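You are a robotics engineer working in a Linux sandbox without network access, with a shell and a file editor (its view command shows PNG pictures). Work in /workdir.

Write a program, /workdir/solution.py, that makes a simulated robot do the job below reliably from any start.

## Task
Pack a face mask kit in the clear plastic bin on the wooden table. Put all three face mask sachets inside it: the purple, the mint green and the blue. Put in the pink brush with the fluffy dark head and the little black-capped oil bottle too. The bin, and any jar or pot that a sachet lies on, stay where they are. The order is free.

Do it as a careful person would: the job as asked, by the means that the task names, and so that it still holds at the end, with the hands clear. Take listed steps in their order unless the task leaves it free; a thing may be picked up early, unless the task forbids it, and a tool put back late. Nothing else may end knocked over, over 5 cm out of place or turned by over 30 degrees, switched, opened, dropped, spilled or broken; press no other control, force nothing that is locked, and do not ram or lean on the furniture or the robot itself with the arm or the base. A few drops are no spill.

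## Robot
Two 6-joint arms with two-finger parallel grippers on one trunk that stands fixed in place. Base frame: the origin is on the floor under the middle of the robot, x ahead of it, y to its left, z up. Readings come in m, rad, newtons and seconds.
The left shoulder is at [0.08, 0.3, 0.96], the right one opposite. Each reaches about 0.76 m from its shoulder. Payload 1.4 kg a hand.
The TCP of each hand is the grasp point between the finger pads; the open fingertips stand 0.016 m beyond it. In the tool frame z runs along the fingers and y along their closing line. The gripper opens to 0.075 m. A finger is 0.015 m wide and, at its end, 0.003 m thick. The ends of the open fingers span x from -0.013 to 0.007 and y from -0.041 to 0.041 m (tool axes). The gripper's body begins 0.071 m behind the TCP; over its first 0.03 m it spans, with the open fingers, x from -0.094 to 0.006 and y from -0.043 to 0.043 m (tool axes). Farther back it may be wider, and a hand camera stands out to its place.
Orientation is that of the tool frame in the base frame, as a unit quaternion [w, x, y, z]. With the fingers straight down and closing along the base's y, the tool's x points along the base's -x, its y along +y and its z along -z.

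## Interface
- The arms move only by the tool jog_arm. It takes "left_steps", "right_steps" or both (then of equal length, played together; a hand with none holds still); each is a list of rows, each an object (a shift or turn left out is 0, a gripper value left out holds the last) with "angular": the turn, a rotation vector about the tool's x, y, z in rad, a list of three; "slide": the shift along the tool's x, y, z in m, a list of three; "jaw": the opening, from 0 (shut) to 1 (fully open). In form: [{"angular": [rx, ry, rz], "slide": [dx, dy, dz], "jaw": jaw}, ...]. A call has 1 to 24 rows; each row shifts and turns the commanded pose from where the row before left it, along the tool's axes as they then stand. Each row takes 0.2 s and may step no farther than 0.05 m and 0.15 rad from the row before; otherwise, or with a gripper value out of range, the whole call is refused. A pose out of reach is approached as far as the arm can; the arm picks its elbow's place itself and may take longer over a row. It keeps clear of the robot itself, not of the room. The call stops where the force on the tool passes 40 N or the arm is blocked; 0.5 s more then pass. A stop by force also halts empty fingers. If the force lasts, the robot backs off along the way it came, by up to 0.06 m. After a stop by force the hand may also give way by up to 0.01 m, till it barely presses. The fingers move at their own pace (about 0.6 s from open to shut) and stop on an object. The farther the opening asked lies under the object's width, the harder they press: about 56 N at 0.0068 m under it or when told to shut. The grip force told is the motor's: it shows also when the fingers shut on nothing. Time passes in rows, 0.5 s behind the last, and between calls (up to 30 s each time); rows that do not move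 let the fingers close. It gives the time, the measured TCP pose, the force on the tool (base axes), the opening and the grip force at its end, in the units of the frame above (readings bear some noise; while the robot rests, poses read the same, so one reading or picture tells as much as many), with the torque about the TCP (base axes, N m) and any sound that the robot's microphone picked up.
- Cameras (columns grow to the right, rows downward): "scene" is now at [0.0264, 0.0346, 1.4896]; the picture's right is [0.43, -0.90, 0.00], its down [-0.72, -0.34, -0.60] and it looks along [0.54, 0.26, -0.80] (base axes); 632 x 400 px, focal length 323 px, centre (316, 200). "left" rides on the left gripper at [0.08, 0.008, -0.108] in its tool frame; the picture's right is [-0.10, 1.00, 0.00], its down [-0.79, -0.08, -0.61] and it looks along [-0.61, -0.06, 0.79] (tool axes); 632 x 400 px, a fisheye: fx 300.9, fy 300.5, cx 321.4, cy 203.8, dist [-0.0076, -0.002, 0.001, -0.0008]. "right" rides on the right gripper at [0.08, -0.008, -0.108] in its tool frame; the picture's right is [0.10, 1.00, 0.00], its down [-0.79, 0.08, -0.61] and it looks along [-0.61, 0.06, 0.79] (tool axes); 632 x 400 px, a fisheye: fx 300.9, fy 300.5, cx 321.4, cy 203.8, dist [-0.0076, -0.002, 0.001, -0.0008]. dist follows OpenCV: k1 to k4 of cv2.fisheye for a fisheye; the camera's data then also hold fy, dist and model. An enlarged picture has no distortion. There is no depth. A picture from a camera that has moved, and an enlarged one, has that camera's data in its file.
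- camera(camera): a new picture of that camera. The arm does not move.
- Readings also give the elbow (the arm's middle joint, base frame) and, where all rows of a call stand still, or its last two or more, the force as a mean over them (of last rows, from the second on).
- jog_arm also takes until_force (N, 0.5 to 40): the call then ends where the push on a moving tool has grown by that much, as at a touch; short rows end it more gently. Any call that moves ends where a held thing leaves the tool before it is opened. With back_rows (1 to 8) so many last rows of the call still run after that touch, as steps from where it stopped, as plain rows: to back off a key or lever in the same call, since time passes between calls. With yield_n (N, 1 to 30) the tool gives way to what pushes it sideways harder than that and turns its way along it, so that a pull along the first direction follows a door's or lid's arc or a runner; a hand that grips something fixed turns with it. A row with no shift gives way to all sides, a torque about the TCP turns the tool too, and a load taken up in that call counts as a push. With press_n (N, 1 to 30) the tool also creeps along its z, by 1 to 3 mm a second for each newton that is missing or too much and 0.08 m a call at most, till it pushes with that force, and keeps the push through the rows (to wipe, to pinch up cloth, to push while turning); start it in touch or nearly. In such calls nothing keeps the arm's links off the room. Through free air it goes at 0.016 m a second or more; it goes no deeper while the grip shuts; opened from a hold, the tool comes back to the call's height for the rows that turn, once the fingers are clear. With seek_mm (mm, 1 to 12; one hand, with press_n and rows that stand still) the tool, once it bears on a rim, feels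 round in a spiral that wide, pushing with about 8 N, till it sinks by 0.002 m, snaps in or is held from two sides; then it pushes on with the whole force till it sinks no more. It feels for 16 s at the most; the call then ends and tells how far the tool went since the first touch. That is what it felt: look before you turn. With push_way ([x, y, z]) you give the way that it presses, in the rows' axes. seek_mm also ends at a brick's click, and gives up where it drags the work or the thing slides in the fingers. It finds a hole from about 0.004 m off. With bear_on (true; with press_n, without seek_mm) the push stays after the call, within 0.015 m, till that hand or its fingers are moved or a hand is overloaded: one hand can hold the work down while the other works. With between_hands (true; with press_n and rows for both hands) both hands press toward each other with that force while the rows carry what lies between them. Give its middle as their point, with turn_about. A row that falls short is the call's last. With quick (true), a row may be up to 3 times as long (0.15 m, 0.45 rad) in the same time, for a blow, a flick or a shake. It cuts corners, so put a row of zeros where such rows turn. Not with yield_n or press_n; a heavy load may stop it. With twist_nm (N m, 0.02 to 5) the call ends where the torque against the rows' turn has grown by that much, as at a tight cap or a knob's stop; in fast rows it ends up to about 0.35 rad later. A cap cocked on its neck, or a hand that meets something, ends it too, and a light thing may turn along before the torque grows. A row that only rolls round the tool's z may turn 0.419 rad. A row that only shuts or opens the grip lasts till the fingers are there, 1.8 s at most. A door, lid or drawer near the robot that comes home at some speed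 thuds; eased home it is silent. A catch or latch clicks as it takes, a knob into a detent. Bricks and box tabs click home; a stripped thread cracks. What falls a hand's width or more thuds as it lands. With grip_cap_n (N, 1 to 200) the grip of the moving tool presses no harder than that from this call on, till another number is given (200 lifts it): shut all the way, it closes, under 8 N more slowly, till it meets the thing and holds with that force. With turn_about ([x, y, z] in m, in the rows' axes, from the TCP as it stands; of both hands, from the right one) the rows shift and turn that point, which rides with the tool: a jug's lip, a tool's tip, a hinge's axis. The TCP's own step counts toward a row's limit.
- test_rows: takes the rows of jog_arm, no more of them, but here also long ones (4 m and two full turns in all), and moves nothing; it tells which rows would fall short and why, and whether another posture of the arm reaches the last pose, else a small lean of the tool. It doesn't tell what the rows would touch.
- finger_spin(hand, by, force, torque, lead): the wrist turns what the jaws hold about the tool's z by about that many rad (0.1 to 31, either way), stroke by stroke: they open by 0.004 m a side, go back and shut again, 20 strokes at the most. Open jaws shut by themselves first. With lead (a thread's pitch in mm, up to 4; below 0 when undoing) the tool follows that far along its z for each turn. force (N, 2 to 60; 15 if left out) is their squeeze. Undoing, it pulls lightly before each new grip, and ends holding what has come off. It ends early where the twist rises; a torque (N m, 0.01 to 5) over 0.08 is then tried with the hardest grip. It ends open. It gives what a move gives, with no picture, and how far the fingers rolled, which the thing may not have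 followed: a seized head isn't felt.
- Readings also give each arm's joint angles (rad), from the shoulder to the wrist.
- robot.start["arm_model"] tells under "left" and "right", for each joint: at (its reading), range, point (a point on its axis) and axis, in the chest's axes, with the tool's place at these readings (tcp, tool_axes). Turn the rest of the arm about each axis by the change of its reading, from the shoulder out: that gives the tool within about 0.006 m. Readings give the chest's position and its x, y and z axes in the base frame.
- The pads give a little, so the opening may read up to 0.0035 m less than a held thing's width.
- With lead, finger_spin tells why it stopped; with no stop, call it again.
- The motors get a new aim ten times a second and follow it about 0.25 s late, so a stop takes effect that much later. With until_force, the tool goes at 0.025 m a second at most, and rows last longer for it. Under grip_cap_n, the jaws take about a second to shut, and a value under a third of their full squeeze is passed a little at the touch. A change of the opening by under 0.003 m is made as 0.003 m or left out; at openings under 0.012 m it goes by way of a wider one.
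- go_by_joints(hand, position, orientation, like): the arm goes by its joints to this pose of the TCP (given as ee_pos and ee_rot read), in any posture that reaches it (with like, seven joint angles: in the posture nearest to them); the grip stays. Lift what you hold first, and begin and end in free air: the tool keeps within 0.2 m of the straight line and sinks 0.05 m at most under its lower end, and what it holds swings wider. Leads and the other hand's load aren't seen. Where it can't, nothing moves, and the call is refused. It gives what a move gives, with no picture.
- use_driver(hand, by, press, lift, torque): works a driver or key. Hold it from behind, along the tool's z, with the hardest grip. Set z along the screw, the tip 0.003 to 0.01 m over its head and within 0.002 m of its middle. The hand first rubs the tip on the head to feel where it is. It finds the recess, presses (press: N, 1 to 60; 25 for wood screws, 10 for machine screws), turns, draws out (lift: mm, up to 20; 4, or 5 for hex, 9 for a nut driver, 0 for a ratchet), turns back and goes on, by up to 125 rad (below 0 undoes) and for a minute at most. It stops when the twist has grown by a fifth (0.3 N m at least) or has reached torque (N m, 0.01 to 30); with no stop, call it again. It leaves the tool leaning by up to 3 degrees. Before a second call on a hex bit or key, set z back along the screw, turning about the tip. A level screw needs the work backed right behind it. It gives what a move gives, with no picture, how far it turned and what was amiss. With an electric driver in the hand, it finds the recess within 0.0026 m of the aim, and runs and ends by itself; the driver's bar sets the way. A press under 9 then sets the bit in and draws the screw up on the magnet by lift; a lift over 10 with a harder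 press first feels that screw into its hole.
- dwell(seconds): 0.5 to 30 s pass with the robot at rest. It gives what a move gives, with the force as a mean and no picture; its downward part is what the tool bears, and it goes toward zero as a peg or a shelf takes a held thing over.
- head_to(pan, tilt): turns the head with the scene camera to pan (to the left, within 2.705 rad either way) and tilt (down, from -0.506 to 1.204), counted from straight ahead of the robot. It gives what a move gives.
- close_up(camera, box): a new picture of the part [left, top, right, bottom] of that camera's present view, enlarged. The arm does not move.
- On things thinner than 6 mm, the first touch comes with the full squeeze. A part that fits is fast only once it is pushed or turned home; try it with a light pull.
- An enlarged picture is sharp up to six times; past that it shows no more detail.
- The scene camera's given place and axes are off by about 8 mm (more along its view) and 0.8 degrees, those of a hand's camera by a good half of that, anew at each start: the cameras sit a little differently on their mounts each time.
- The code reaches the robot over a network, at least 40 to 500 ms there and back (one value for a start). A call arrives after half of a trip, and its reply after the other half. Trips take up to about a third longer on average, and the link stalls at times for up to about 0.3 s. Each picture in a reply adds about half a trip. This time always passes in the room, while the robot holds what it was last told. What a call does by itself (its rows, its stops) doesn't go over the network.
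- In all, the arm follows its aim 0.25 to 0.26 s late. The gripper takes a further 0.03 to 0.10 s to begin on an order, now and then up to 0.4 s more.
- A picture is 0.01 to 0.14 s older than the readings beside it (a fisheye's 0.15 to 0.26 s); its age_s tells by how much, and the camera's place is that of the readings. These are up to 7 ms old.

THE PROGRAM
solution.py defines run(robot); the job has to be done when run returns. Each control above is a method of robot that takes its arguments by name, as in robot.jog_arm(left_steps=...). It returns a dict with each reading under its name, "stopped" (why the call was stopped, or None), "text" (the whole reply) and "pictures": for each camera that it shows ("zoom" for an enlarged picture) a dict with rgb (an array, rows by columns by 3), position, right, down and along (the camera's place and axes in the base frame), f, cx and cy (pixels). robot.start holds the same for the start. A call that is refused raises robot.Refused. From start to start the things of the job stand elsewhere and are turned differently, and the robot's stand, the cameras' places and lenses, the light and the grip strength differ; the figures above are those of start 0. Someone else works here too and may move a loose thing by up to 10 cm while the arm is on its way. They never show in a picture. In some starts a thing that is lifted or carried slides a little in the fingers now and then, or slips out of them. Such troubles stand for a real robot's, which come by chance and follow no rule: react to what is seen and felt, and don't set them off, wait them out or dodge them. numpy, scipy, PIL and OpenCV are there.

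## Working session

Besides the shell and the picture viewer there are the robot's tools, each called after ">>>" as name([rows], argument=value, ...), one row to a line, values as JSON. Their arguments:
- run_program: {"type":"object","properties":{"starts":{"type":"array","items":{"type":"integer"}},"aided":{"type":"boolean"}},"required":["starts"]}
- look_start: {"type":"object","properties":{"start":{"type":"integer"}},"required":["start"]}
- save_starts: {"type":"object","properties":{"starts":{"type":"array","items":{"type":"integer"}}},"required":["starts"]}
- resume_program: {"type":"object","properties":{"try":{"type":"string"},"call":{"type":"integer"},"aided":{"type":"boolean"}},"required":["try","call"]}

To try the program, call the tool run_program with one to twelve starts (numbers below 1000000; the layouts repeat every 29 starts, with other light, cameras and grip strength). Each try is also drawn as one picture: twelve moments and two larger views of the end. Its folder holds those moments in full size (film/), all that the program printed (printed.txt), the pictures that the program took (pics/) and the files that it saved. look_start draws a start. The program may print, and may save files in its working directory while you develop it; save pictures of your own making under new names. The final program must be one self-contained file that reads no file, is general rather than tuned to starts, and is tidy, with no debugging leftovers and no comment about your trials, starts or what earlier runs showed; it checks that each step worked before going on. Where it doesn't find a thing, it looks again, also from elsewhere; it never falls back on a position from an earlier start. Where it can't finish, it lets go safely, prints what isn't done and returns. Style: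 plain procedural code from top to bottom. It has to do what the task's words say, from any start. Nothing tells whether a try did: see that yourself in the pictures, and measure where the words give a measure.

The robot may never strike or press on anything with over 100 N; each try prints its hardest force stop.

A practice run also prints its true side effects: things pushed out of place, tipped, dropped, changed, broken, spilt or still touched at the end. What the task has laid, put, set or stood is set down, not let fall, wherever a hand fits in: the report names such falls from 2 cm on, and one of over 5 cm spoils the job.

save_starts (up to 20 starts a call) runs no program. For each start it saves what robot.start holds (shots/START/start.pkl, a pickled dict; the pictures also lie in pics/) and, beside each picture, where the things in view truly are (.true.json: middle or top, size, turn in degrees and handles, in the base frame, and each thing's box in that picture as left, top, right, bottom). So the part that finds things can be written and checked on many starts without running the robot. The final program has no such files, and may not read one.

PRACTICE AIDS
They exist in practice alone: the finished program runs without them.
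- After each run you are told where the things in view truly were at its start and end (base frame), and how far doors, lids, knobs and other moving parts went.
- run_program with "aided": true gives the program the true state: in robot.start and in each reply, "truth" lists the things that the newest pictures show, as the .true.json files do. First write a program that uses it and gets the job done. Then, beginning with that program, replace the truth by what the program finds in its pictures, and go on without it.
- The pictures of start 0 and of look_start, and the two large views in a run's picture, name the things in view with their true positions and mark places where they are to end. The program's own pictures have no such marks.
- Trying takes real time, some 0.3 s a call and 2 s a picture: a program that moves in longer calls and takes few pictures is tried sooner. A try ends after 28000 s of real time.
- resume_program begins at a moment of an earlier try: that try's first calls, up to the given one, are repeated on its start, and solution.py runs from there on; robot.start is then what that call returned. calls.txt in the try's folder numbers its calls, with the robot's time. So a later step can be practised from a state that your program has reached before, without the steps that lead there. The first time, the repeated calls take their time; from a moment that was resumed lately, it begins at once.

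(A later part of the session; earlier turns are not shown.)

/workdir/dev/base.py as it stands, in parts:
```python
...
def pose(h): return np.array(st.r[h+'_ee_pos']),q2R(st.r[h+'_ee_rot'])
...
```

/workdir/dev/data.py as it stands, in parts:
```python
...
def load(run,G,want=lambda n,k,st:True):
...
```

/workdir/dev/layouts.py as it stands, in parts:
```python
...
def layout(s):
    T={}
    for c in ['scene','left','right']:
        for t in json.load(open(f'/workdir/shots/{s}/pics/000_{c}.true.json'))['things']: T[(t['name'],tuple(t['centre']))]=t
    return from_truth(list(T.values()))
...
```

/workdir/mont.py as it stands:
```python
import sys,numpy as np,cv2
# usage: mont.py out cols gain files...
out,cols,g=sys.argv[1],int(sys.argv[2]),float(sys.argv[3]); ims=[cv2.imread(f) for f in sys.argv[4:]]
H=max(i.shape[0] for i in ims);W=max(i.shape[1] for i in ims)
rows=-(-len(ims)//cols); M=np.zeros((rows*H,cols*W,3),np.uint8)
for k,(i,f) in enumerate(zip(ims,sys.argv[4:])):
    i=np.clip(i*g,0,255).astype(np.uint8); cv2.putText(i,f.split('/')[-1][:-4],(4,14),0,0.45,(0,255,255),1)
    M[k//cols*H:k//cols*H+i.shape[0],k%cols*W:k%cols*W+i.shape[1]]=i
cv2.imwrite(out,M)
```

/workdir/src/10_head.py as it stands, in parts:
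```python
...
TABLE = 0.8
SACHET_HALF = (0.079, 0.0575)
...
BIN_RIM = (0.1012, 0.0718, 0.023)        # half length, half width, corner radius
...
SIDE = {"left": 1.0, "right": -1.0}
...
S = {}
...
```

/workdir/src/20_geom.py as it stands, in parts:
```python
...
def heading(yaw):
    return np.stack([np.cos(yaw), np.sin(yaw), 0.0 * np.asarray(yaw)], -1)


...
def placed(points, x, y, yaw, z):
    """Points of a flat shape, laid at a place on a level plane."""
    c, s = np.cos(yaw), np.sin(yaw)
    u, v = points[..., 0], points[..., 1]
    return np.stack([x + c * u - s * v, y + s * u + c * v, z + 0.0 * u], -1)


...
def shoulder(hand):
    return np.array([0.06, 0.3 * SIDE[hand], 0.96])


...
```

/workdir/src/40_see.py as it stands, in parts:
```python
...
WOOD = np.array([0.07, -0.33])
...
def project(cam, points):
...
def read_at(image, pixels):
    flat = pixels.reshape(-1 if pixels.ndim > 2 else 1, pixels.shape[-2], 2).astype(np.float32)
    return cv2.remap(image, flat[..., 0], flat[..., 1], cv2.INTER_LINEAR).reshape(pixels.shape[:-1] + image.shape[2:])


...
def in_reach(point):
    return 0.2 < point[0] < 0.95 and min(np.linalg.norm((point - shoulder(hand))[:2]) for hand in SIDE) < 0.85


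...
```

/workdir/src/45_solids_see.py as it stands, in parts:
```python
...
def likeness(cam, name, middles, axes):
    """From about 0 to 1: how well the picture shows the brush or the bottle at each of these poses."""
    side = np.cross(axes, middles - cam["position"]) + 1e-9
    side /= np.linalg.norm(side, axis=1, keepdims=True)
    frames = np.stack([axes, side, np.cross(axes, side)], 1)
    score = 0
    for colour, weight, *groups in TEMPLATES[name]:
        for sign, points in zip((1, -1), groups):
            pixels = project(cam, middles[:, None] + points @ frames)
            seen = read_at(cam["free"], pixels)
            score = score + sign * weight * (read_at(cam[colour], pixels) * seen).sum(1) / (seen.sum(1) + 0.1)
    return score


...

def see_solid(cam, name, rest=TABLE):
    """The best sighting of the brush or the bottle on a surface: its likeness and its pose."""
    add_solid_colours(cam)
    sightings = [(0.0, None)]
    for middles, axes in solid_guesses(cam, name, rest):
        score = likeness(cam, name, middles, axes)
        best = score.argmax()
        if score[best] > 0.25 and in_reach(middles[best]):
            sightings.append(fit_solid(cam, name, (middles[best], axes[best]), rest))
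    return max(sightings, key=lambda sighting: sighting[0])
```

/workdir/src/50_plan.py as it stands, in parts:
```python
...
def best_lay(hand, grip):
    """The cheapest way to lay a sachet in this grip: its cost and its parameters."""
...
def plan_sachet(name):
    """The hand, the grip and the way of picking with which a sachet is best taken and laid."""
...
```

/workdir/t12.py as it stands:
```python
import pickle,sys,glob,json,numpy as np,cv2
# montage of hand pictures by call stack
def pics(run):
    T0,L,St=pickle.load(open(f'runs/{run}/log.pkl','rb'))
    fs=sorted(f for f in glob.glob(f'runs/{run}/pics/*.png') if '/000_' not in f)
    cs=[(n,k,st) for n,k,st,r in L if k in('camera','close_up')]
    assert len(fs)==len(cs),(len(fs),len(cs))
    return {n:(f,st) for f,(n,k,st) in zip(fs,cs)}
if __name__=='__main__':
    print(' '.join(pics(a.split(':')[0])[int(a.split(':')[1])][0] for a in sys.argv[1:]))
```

View /workdir/m.png

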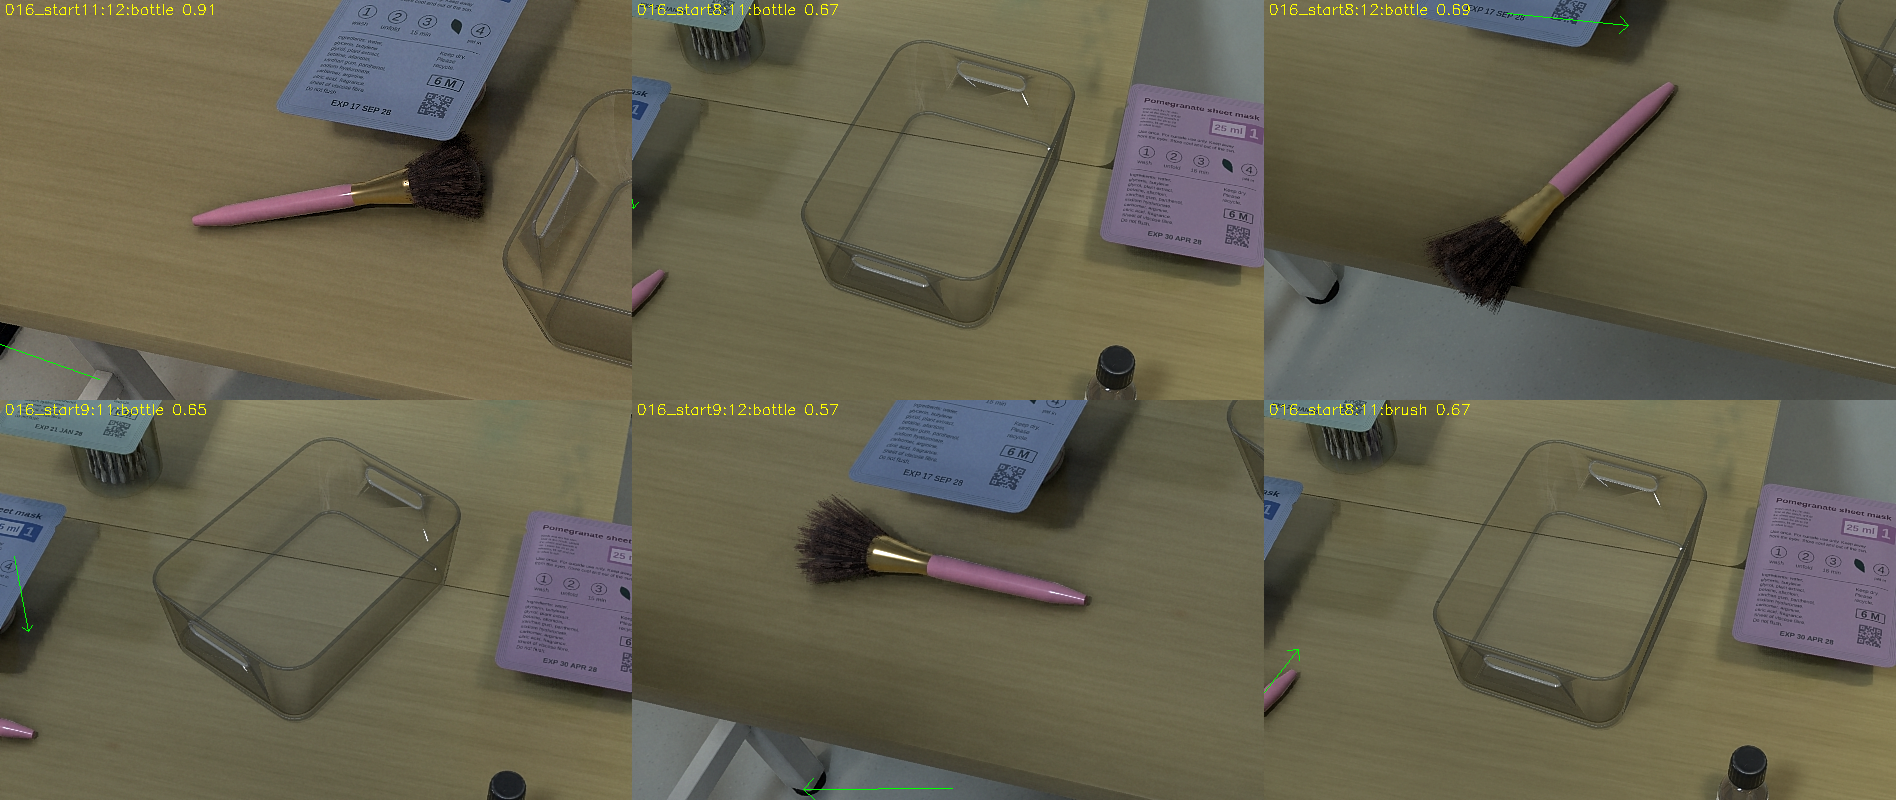

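```bash
cd /workdir && python3 - <<'P'
s=open('src/45_solids_see.py').read()
s=s.replace('''            seen = read_at(cam["free"], pixels)
            score = score + sign * weight * (read_at(cam[colour], pixels) * seen).sum(1) / (seen.sum(1) + 0.1)
''','''            seen = read_at(cam["free"], pixels) > 0
            values = np.where(seen, read_at(cam[colour], pixels), 0.5)
            score = score + sign * weight * np.average(values, 1, np.where(seen, 1.0, 0.4))
''')
s=s.replace('''        if score[best] > 0.25 and in_reach(middles[best]):
''','''        if score[best] > 0.25 and in_reach(middles[best]) and (rest > TABLE or on_wood(cam, middles[best])):
''')
s=s.replace('''def see_solid(''','''def on_wood(cam, point):
    """Whether the table's top shows round a point."""
    ring = project(cam, np.r_[point[:2], TABLE] + 0.04 * heading(np.linspace(0, 2 * np.pi, 24)))
    return (np.linalg.norm(read_at(cam["tint"], ring) - WOOD, axis=1) < 0.17).mean() > 0.3


def see_solid(''')
open('src/45_solids_see.py','w').write(s)
P
python3 t14.py 016_start2 016_start3 016_start4 016_start5 016_start7 016_start8 016_start9 016_start10 016_start11 016_start12 016_start15 016_start19 > o.txt; echo NV; grep 'NOT VIS' o.txt | awk '{print $4,$5}' | sort | uniq | sort -k2 | tail -4; echo vis; grep zoom o.txt | grep -v 'NOT VIS' | sort -k5 | head -12; echo hand; grep hand o.txt | sort -k6 | awk '{print $1,$2,$4,$6}' | head -14 | tr '\n' ';'
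```

```text
NV
brush 0.57
bottle 0.62
bottle 0.63
brush 0.78
vis
start12 184 zoom brush 0.00 None (-42.0, 0.84)  0.0s
start12 195 zoom brush 0.00 None (-43.0, 0.851)  0.0s
start7 191 zoom brush 0.00 None (15.0, 0.829)  0.0s
start7 192 zoom brush 0.00 None (15.0, 0.829)  0.0s
start7 204 zoom brush 0.00 None (15.0, 0.829)  0.0s
start7 205 zoom brush 0.00 None (15.0, 0.829)  0.0s
start7 217 zoom brush 0.00 None (15.0, 0.829)  0.0s
start7 218 zoom brush 0.00 None (15.0, 0.829)  0.0s
start8 11 zoom bottle 0.64 (array([61.,  3.]), -172) (-90.0, 0.84)  0.1s
start15 11 zoom bottle 0.69 (array([ 64., -18.]), 155) (-90.0, 0.84)  0.1s
start11 11 zoom brush 0.76 (array([ 3., -1.]), -72) (-68.0, 0.816)  0.0s
start5 11 zoom bottle 0.81 (array([-2., -8.]), 'stand') (-90.0, 0.84)  0.1s
hand
start19 182 brush 0.62;start19 170 brush 0.63;start19 158 brush 0.63;start3 161 brush 0.68;start19 194 bottle 0.73;start9 185 brush 0.75;start9 161 brush 0.75;start9 173 brush 0.76;start5 166 brush 0.77;start10 160 brush 0.77;start7 197 bottle 0.77;start7 210 bottle 0.77;start5 154 brush 0.77;start7 184 bottle 0.78;
```

```bash
cd /workdir && cat dev/layouts.py t11.py t8.py; python3 tr3.py 016_start3 165 215 | cut -c1-190
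```

```text
import json,numpy as np
def layout(s):
    T={}
    for c in ['scene','left','right']:
        for t in json.load(open(f'/workdir/shots/{s}/pics/000_{c}.true.json'))['things']: T[(t['name'],tuple(t['centre']))]=t
    return from_truth(list(T.values()))
def from_truth(T):
    th={}
    P=min([t['centre'] for t in T if 'sachet' in t['name']],key=lambda c:c[1])
    for n,o in(('purple',(0,0,0.856)),('blue',(-0.08,0.46,0.856)),('mint',(0.1,0.41,0.898))):
        th[n]=np.array([P[0]+o[0],P[1]+o[1],0,o[2]]); th[n+' support']=np.array([P[0]+o[0],P[1]+o[1],o[2]-0.003])
    for t in T:
        c=t['centre']; a=np.radians(t.get('yaw',0))
        if 'bin' in t['name']: th['bin']=np.array([c[0],c[1],a+np.pi/2])
        if 'brush' in t['name']: th['brush']=(np.array([c[0],c[1],0.81]),np.array([np.cos(a),np.sin(a),0.07]))
        if 'bottle' in t['name']: th['bottle']=(np.array([c[0],c[1],0.8415]),np.array([0,0,1.]))
    return th
import glob,time,sys
for f in sorted(glob.glob('src/*.py')): exec(open(f).read())
exec(open('dev/layouts.py').read())
for s in range(29):
    S.update(things=layout(s),packed=list(TINTS),arm_fix={h:np.zeros(15) for h in SIDE}); o=f'{s:2d}'; t=time.time()
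    for n in TINTS: del S['things'][n]
    for n in('brush','bottle'):
        c,h,g=plan_solid(n)
        if h is None: o+=f' | {n} NONE'
        else:
            lc,w=best_set_down(h,n,g); o+=f' | {h[0]} {c:.1f} (set {lc:.1f}) lean{np.degrees(g[0]):.0f} s{g[1]} e{w[2]:.2f}'
            if n=='brush': S['things'][n]=(w[0]+0.01*UP,np.cross(w[1][:,1],UP)*g[1])
        S['packed'].append(n)
    print(o,'%.1fs'%(time.time()-t),flush=True)
import glob,time,sys
for f in sorted(glob.glob('src/*.py')): exec(open(f).read())
exec(open('dev/layouts.py').read())
for s in range(29):
    S.update(things=layout(s),packed=[],arm_fix={h:np.zeros(15) for h in SIDE}); o=f'{s:2d}'; t=time.time()
    for n in('blue','mint','purple'):
        c,h,g,p=plan_sachet(n)
        if h is None: o+=f' | {n} NONE'
        else:
            lc,w=best_lay(h,g); o+=f' | {h[0]} {c-lc:.1f}+{lc:.1f} sk{np.degrees(g[0]):.0f} s{g[1]} o{g[2]*1e3:.0f} p{np.degrees(p[1]):.0f} f{w[1]} t{w[2]} {np.degrees(w[3]):.0f}>{np.degrees(w[4]):.0f} h{w[5]*1e3:.0f}'
        S['packed'].append(n); del S['things'][n]
    print(o,'%.1fs'%(time.time()-t),flush=True)
165 settle>straight  | sac(10,1,11) top15 sac(10,1,7) top9 sac(10,1,3) top5
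170 ack_solid>swing  tcp(0,22,165) g13.0 | sac(10,1,11) top15 sac(10,1,7) top9 sac(10,1,3) top5  br(-9,23,163) t19
171 settle>straight  tcp(1,23,155) g13.0 | sac(10,1,11) top15 sac(10,1,7) top9 sac(10,1,3) top5  br(-7,25,153) t18
174 _solid>straight  tcp(1,24,55) g13.0 | sac(10,1,11) top15 sac(10,1,7) top9 sac(10,1,3) top5  br(-7,26,53) t18
175 _solid>straight  tcp(1,23,30) g13.0 | sac(10,1,11) top15 sac(10,1,7) top9 sac(10,1,3) top5  br(-7,26,29) t18
176 run>pack_solid>set_gap>jog tcp(1,25,30) g27.8 | sac(11,3,13) top26 sac(10,4,10) top23 sac(10,4,8) top21  br(-13,16,20) t133
177 _solid>straight  tcp(-2,20,137) g27.8 | sac(13,-3,15) top31 sac(12,-2,14) top33 sac(12,-2,13) top32  br(-19,10,26) t97
178 park>swing       | sac(13,-0,13) top25 sac(12,1,13) top28 sac(12,-0,13) top28  br(-11,-15,34) t28
179 run>measure_bin>zoom | sac(13,-0,14) top24 sac(12,1,14) top30 sac(12,-0,14) top30  br(-17,-6,39) t18
180 run>pack_solid>set_gap>jog | sac(12,1,14) top26 sac(12,2,14) top30 sac(12,1,14) top32  br(-19,11,28) t138
181 ack_solid>swing  | sac(12,4,13) top25 sac(12,5,14) top27 sac(11,4,13) top28  br(-31,4,26) t172
182 un>pack_solid>hand_picture | sac(13,3,13) top24 sac(12,4,13) top26 sac(12,3,13) top27  br(-30,2,27) t158
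184 _solid>straight  | sac(14,2,13) top25 sac(13,3,13) top26 sac(13,3,13) top28  br(-27,-1,28) t96
185 un>pack_solid>hand_picture | sac(12,1,13) top33 sac(11,1,13) top31 sac(11,1,13) top32  br(-23,-3,23) t164
187 _solid>straight  | sac(9,5,13) top31 sac(9,6,13) top32 sac(9,5,13) top31  br(-24,-1,23) t151
188 settle>straight  | sac(10,7,13) top30 sac(9,7,14) top31 sac(9,7,13) top31  br(-26,-1,23) t151
189 run>pack_solid>shut>jog | sac(11,4,13) top32 sac(10,5,14) top32 sac(10,5,14) top31  br(-25,-2,25) t143
190 _solid>straight  | sac(11,10,14) top31 sac(10,11,14) top31 sac(10,10,14) top31  br(-21,-5,25) t151
191 un>pack_solid>hand_picture | sac(13,9,15) top30 sac(12,9,15) top31 sac(12,9,15) top30  br(-20,-9,30) t162
193 ack_solid>swing  tcp(1,-28,171) g31.0 | sac(3,12,15) top29 sac(2,12,15) top30 sac(2,12,15) top29  br(-6,-57,14) t61 bot(2,-29,172) t1
194 settle>straight  tcp(-0,-26,174) g31.0 | sac(3,11,15) top29 sac(2,11,15) top30 sac(2,10,15) top30  br(-6,-58,10) t112 bot(1,-28,175) t0
195 un>pack_solid>hand_picture tcp(-0,-26,174) g31.0 | sac(1,9,14) top27 sac(1,9,14) top28 sac(1,9,14) top28  br(-7,-56,8) t149 bot(1,-28,175) t0
197 _solid>straight  tcp(3,-25,86) g31.0 | sac(3,12,14) top30 sac(3,12,15) top29 sac(3,12,14) top30  br(-6,-52,16) t10 bot(3,-26,88) t2
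198 settle>straight  tcp(0,-27,74) g31.0 | sac(0,13,14) top29 sac(-1,13,14) top29 sac(-1,13,14) top30  br(-7,-56,15) t43 bot(2,-27,77) t0
199 _solid>straight  tcp(0,-25,53) g31.0 | sac(-4,19,15) top29 sac(-3,20,15) top30 sac(-4,19,15) top29  br(-6,-57,11) t90 bot(2,-26,55) t1
200 settle>straight  tcp(-1,-26,49) g31.0 | sac(-7,21,15) top29 sac(-7,22,15) top29 sac(-7,22,15) top30  br(-7,-56,11) t90 bot(1,-27,52) t1
201 run>pack_solid>set_gap>jog tcp(-2,-27,44) g46.0 | sac(-8,14,14) top29 sac(-8,16,14) top27 sac(-8,16,14) top28  br(-6,-57,11) t95 bot(7,-13,38) t86
202 _solid>straight  tcp(-0,-25,164) g46.0 | sac(0,15,15) top30 sac(-1,15,15) top29 sac(-1,15,15) top30  br(-6,-57,11) t95 bot(48,-39,23) t105
203 park>swing       | sac(-1,15,15) top31 sac(-2,16,15) top30 sac(-2,16,15) top31  br(-7,-57,11) t90 bot(44,-38,22) t104
204 run>measure_bin>zoom | sac(-1,15,14) top30 sac(-1,15,14) top29 sac(-1,15,14) top31  br(-7,-57,11) t90 bot(44,-38,21) t103
```

```bash
cd /workdir && cat > t16.py <<'P'
import glob,time,sys
for f in sorted(glob.glob('src/*.py')): exec(open(f).read())
exec(open('dev/layouts.py').read())
ims=[]
for s in map(int,sys.argv[1:]):
    th=layout(s); im=np.full((330,470,3),255,np.uint8)
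    P=lambda p:(int(270-p[1]*400),int(350-p[0]*400))
    def poly(half,pose,c): cv2.polylines(im,[np.array([P(p) for p in placed(np.array([[1,1],[1,-1],[-1,-1],[-1,1]])*half,*pose[:3],0)])],True,c,1)
    for n,c in(('purple',(200,0,160)),('mint',(0,160,0)),('blue',(255,0,0))): poly(SACHET_HALF,th[n],c); cv2.circle(im,P(th[n]),14,c)
    poly(BIN_RIM[:2],th['bin'],(0,0,0)); cv2.circle(im,P(th['bottle'][0]),6,(0,0,0),-1)
    m,a=th['brush']; cv2.line(im,P(m-0.086*a),P(m+0.086*a),(150,0,255),3); cv2.circle(im,P(m+0.07*a),7,(0,0,80),-1)
    for h in SIDE: cv2.circle(im,P(shoulder(h)),5,(0,0,255),-1)
    cv2.line(im,P([th['purple'][0]-0.29,1]),P([th['purple'][0]-0.29,-1]),(120,120,120))
    cv2.putText(im,f"{s} purple {th['purple'][0]:.2f},{th['purple'][1]:.2f}",(4,14),0,0.5,(0,0,0),1); cv2.rectangle(im,(0,0),(469,329),(0,0,0)); ims.append(im)
while len(ims)%4: ims.append(ims[0]*0)
cv2.imwrite('m.png',np.vstack([np.hstack(ims[i:i+4]) for i in range(0,len(ims),4)]))
P
python3 t16.py 14 26 1 13 15 27 11 0
```

```text
(no output)
```

View /workdir/m.png

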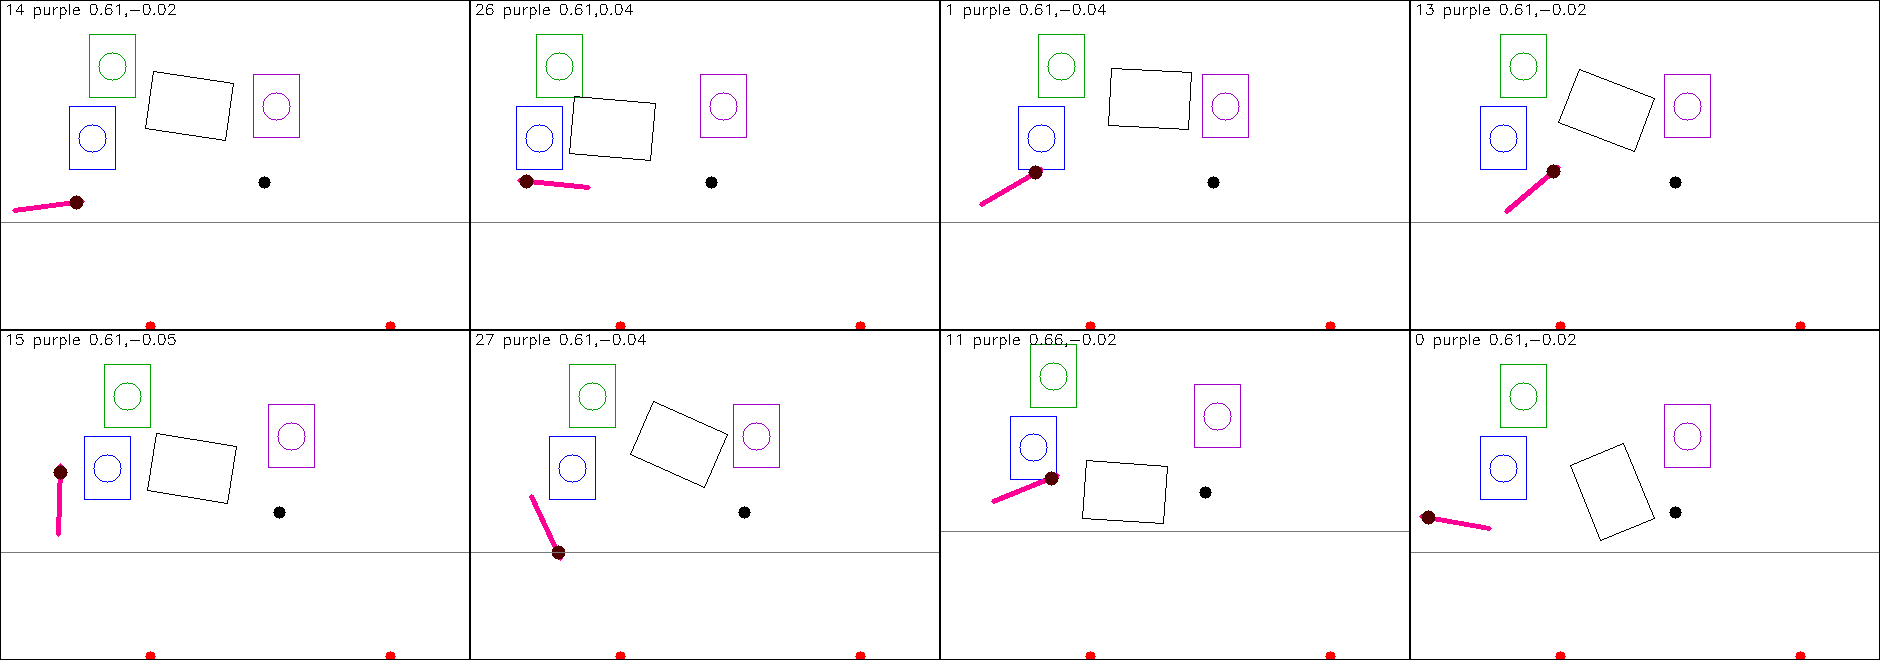

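```bash
cd /workdir && cat > t8b.py <<'P'
import glob,time,sys
for f in sorted(glob.glob('src/*.py')): exec(open(f).read())
exec(open('dev/layouts.py').read())
for s in range(29):
    S.update(things=layout(s),packed=['blue','mint'],arm_fix={h:np.zeros(15) for h in SIDE}); o=f'{s:2d}'; t=time.time()
    del S['things']['blue'],S['things']['mint']
    for k in range(2):
        c,h,g,p=plan_sachet('purple')
        if h is None: o+=f' | NONE'
        else:
            lc,w=best_lay(h,g); o+=f' | {h[0]} {c-lc:.1f}+{lc:.1f} sk{np.degrees(g[0]):.0f} s{g[1]} o{g[2]*1e3:.0f} p{np.degrees(p[1]):.0f} f{w[1]} {np.degrees(w[3]):.0f}>{np.degrees(w[4]):.0f} h{w[5]*1e3:.0f}'
        if c<3.5: break
        S['things'].pop('bottle',0)
    print(o,'%.1fs'%(time.time()-t),flush=True)
P
OMP_NUM_THREADS=1 python3 t8b.py
```

```text
 0 | l 0.5+0.8 sk0 s1 o-15 p25 f1 55>77 h44 2.2s
 1 | r 1.9+4.7 sk45 s-1 o-30 p19 f-1 35>66 h56 | l 1.3+0.6 sk-45 s1 o0 p13 f1 55>77 h44 31.5s
 2 | r 0.5+2.3 sk0 s1 o-15 p25 f-1 55>77 h44 4.4s
 3 | l 0.8+2.2 sk0 s1 o0 p19 f-1 55>77 h44 7.0s
 4 | r 0.9+1.4 sk0 s1 o0 p19 f1 35>55 h56 4.4s
 5 | l 0.5+0.8 sk0 s1 o-15 p25 f1 55>77 h44 3.2s
 6 | r 0.5+0.8 sk0 s1 o-15 p25 f1 55>77 h44 1.9s
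 7 | l 0.5+0.8 sk0 s1 o-15 p25 f1 55>77 h44 1.8s
 8 | l 0.5+0.8 sk0 s1 o-15 p25 f1 55>77 h44 2.0s
 9 | l 0.5+0.8 sk0 s1 o-15 p25 f1 55>77 h44 1.9s
10 | r 0.5+0.8 sk0 s1 o-15 p25 f1 55>77 h44 2.2s
11 | l 1.1+0.6 sk-15 s1 o-30 p25 f1 55>77 h44 5.6s
12 | r 1.1+1.3 sk-15 s1 o-30 p25 f1 35>66 h44 6.4s
13 | r 2.8+4.7 sk45 s-1 o-15 p37 f-1 35>55 h56 | l 0.6+0.9 sk-15 s1 o30 p13 f1 55>77 h32 25.3s
14 | NONE | l 0.6+0.5 sk-30 s1 o0 p13 f1 55>77 h44 23.2s
15 | l 1.1+3.9 sk-15 s1 o-30 p25 f-1 55>77 h32 | l 0.1+0.5 sk-15 s1 o0 p13 f1 55>77 h44 17.0s
16 | r 0.5+0.8 sk0 s1 o-15 p25 f1 55>77 h44 2.3s
17 | l 1.1+0.6 sk-15 s1 o-30 p25 f1 55>77 h44 3.2s
18 | l 1.1+0.6 sk-15 s1 o-30 p25 f1 55>77 h44 3.1s
19 | r 1.8+1.0 sk45 s-1 o-30 p13 f1 55>77 h56 4.1s
20 | l 0.5+0.8 sk0 s1 o-15 p25 f1 55>77 h44 3.0s
21 | r 0.5+0.8 sk0 s1 o-15 p25 f1 55>77 h44 1.7s
22 | l 0.5+0.8 sk0 s1 o-15 p25 f1 55>77 h44 2.4s
23 | l 1.1+2.1 sk-15 s1 o-30 p25 f-1 55>77 h44 6.6s
24 | r 0.5+0.8 sk0 s1 o-15 p25 f1 55>77 h44 2.8s
25 | r 1.9+1.0 sk45 s-1 o-30 p19 f1 55>77 h56 6.1s
26 | NONE | l 0.1+0.5 sk-15 s1 o0 p13 f1 55>77 h44 16.3s
27 | r 0.5+3.7 sk0 s1 o-15 p25 f-1 35>55 h56 | l 0.6+0.7 sk-15 s1 o30 p13 f1 55>77 h32 23.8s
28 | l 0.5+0.8 sk0 s1 o-15 p25 f1 55>77 h44 2.3s
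```

```bash
cd /workdir && cat > t17.py <<'P'
import re,glob,numpy as np
np.set_printoptions(precision=2,suppress=True,linewidth=200)
import pickle
for run in sorted(glob.glob('runs/016_*')):
    T0,L,St=pickle.load(open(run+'/log.pkl','rb')); kind={n:(k,st) for n,k,st,r in L}
    ref=None;o=[]
    for l in open(run+'/log.txt'):
        m=re.match(r'#(\d+) search_bin \[\] \(\[(.*?)\], \[(.*?)\]',l)
        if m:
            n=int(m[1]); p=np.array(m[2].split(),float); s=np.array(m[3].split(),float)
            if kind[n][0]=='close_up': ref=p; 
            else: o.append('%s%.0f/%.0f° %.2f %.2f'%('S' if 'sachet' in kind[n][1] else 'b',np.linalg.norm((p-ref)[:2])*1e3,np.degrees(p[2]-ref[2]),s[1],s[3]))
    print(run[9:],' | '.join(o))
P
python3 t17.py; python3 - <<'P'
import sys; sys.path.insert(0,'/workdir')
import os; os.chdir('/workdir')
from t12 import pics
import subprocess,re
fs=[]
for run in ('016_start3','016_start4','016_start10'):
    P=pics(run); ns=[int(re.match(r'#(\d+)',l)[1]) for l in open(f'runs/{run}/log.txt') if 'search_bin' in l]
    f=[P[n][0] for n in ns if 'zoom' not in P[n][0]]
    fs+=[f[0],f[2],f[4] if len(f)>4 else f[3]]
subprocess.run(['python3','mont.py','m.png','3','1.6']+fs)
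P
```

```text
start10 S3/0° 0.52 0.69 | S5/-0° 0.55 0.85 | S2/1° 0.23 0.58 | b2/-1° 0.28 0.78 | b6/-1° 0.05 0.94
start11 S3/-0° 0.35 0.74 | S2/-1° 0.32 0.66 | S5/-0° 0.22 0.33 | b5/-1° 0.00 0.78
start12 S2/-0° 0.17 0.85 | S2/-1° 0.41 0.66 | S3/-0° 0.22 0.40 | b6/-1° 0.51 0.88
start15 S2/0° 0.40 0.68 | S2/-0° 0.40 0.69 | S4/-0° 0.22 0.71 | b0/-1° 0.47 0.71 | b5/1° 0.21 0.68
start19 S3/0° 0.65 0.83 | S2/0° 0.80 0.87 | S3/0° 0.34 0.87
start2 S1/1° 0.00 0.95 | S3/-0° 0.55 0.85 | S3/0° 0.57 0.78 | b5/1° 0.66 0.87
start3 S2/-1° 0.46 0.69 | S2/-1° 0.39 0.68 | S3/-1° 0.41 0.78 | b23/-0° 0.33 0.69 | b18/3° 0.06 0.67
start4 S1/-1° 0.21 0.91 | S1/-0° 0.14 0.92 | S1/-1° 0.36 0.80 | b6/1° 0.04 0.54 | b6/0° 0.34 0.72
start5 S3/-1° 0.38 0.95 | S1/-1° 0.56 0.94 | S3/-0° 0.59 0.82 | b4/-1° 0.27 0.92
start7 S3/-0° 0.44 0.88 | S2/-1° 0.41 0.65 | S5/-0° 0.28 0.70 | b4/1° 0.00 0.81
start8 
start9 S4/0° 0.46 0.86 | S4/0° 0.49 0.77 | S2/-1° 0.55 0.80 | b3/0° 0.46 0.85
```

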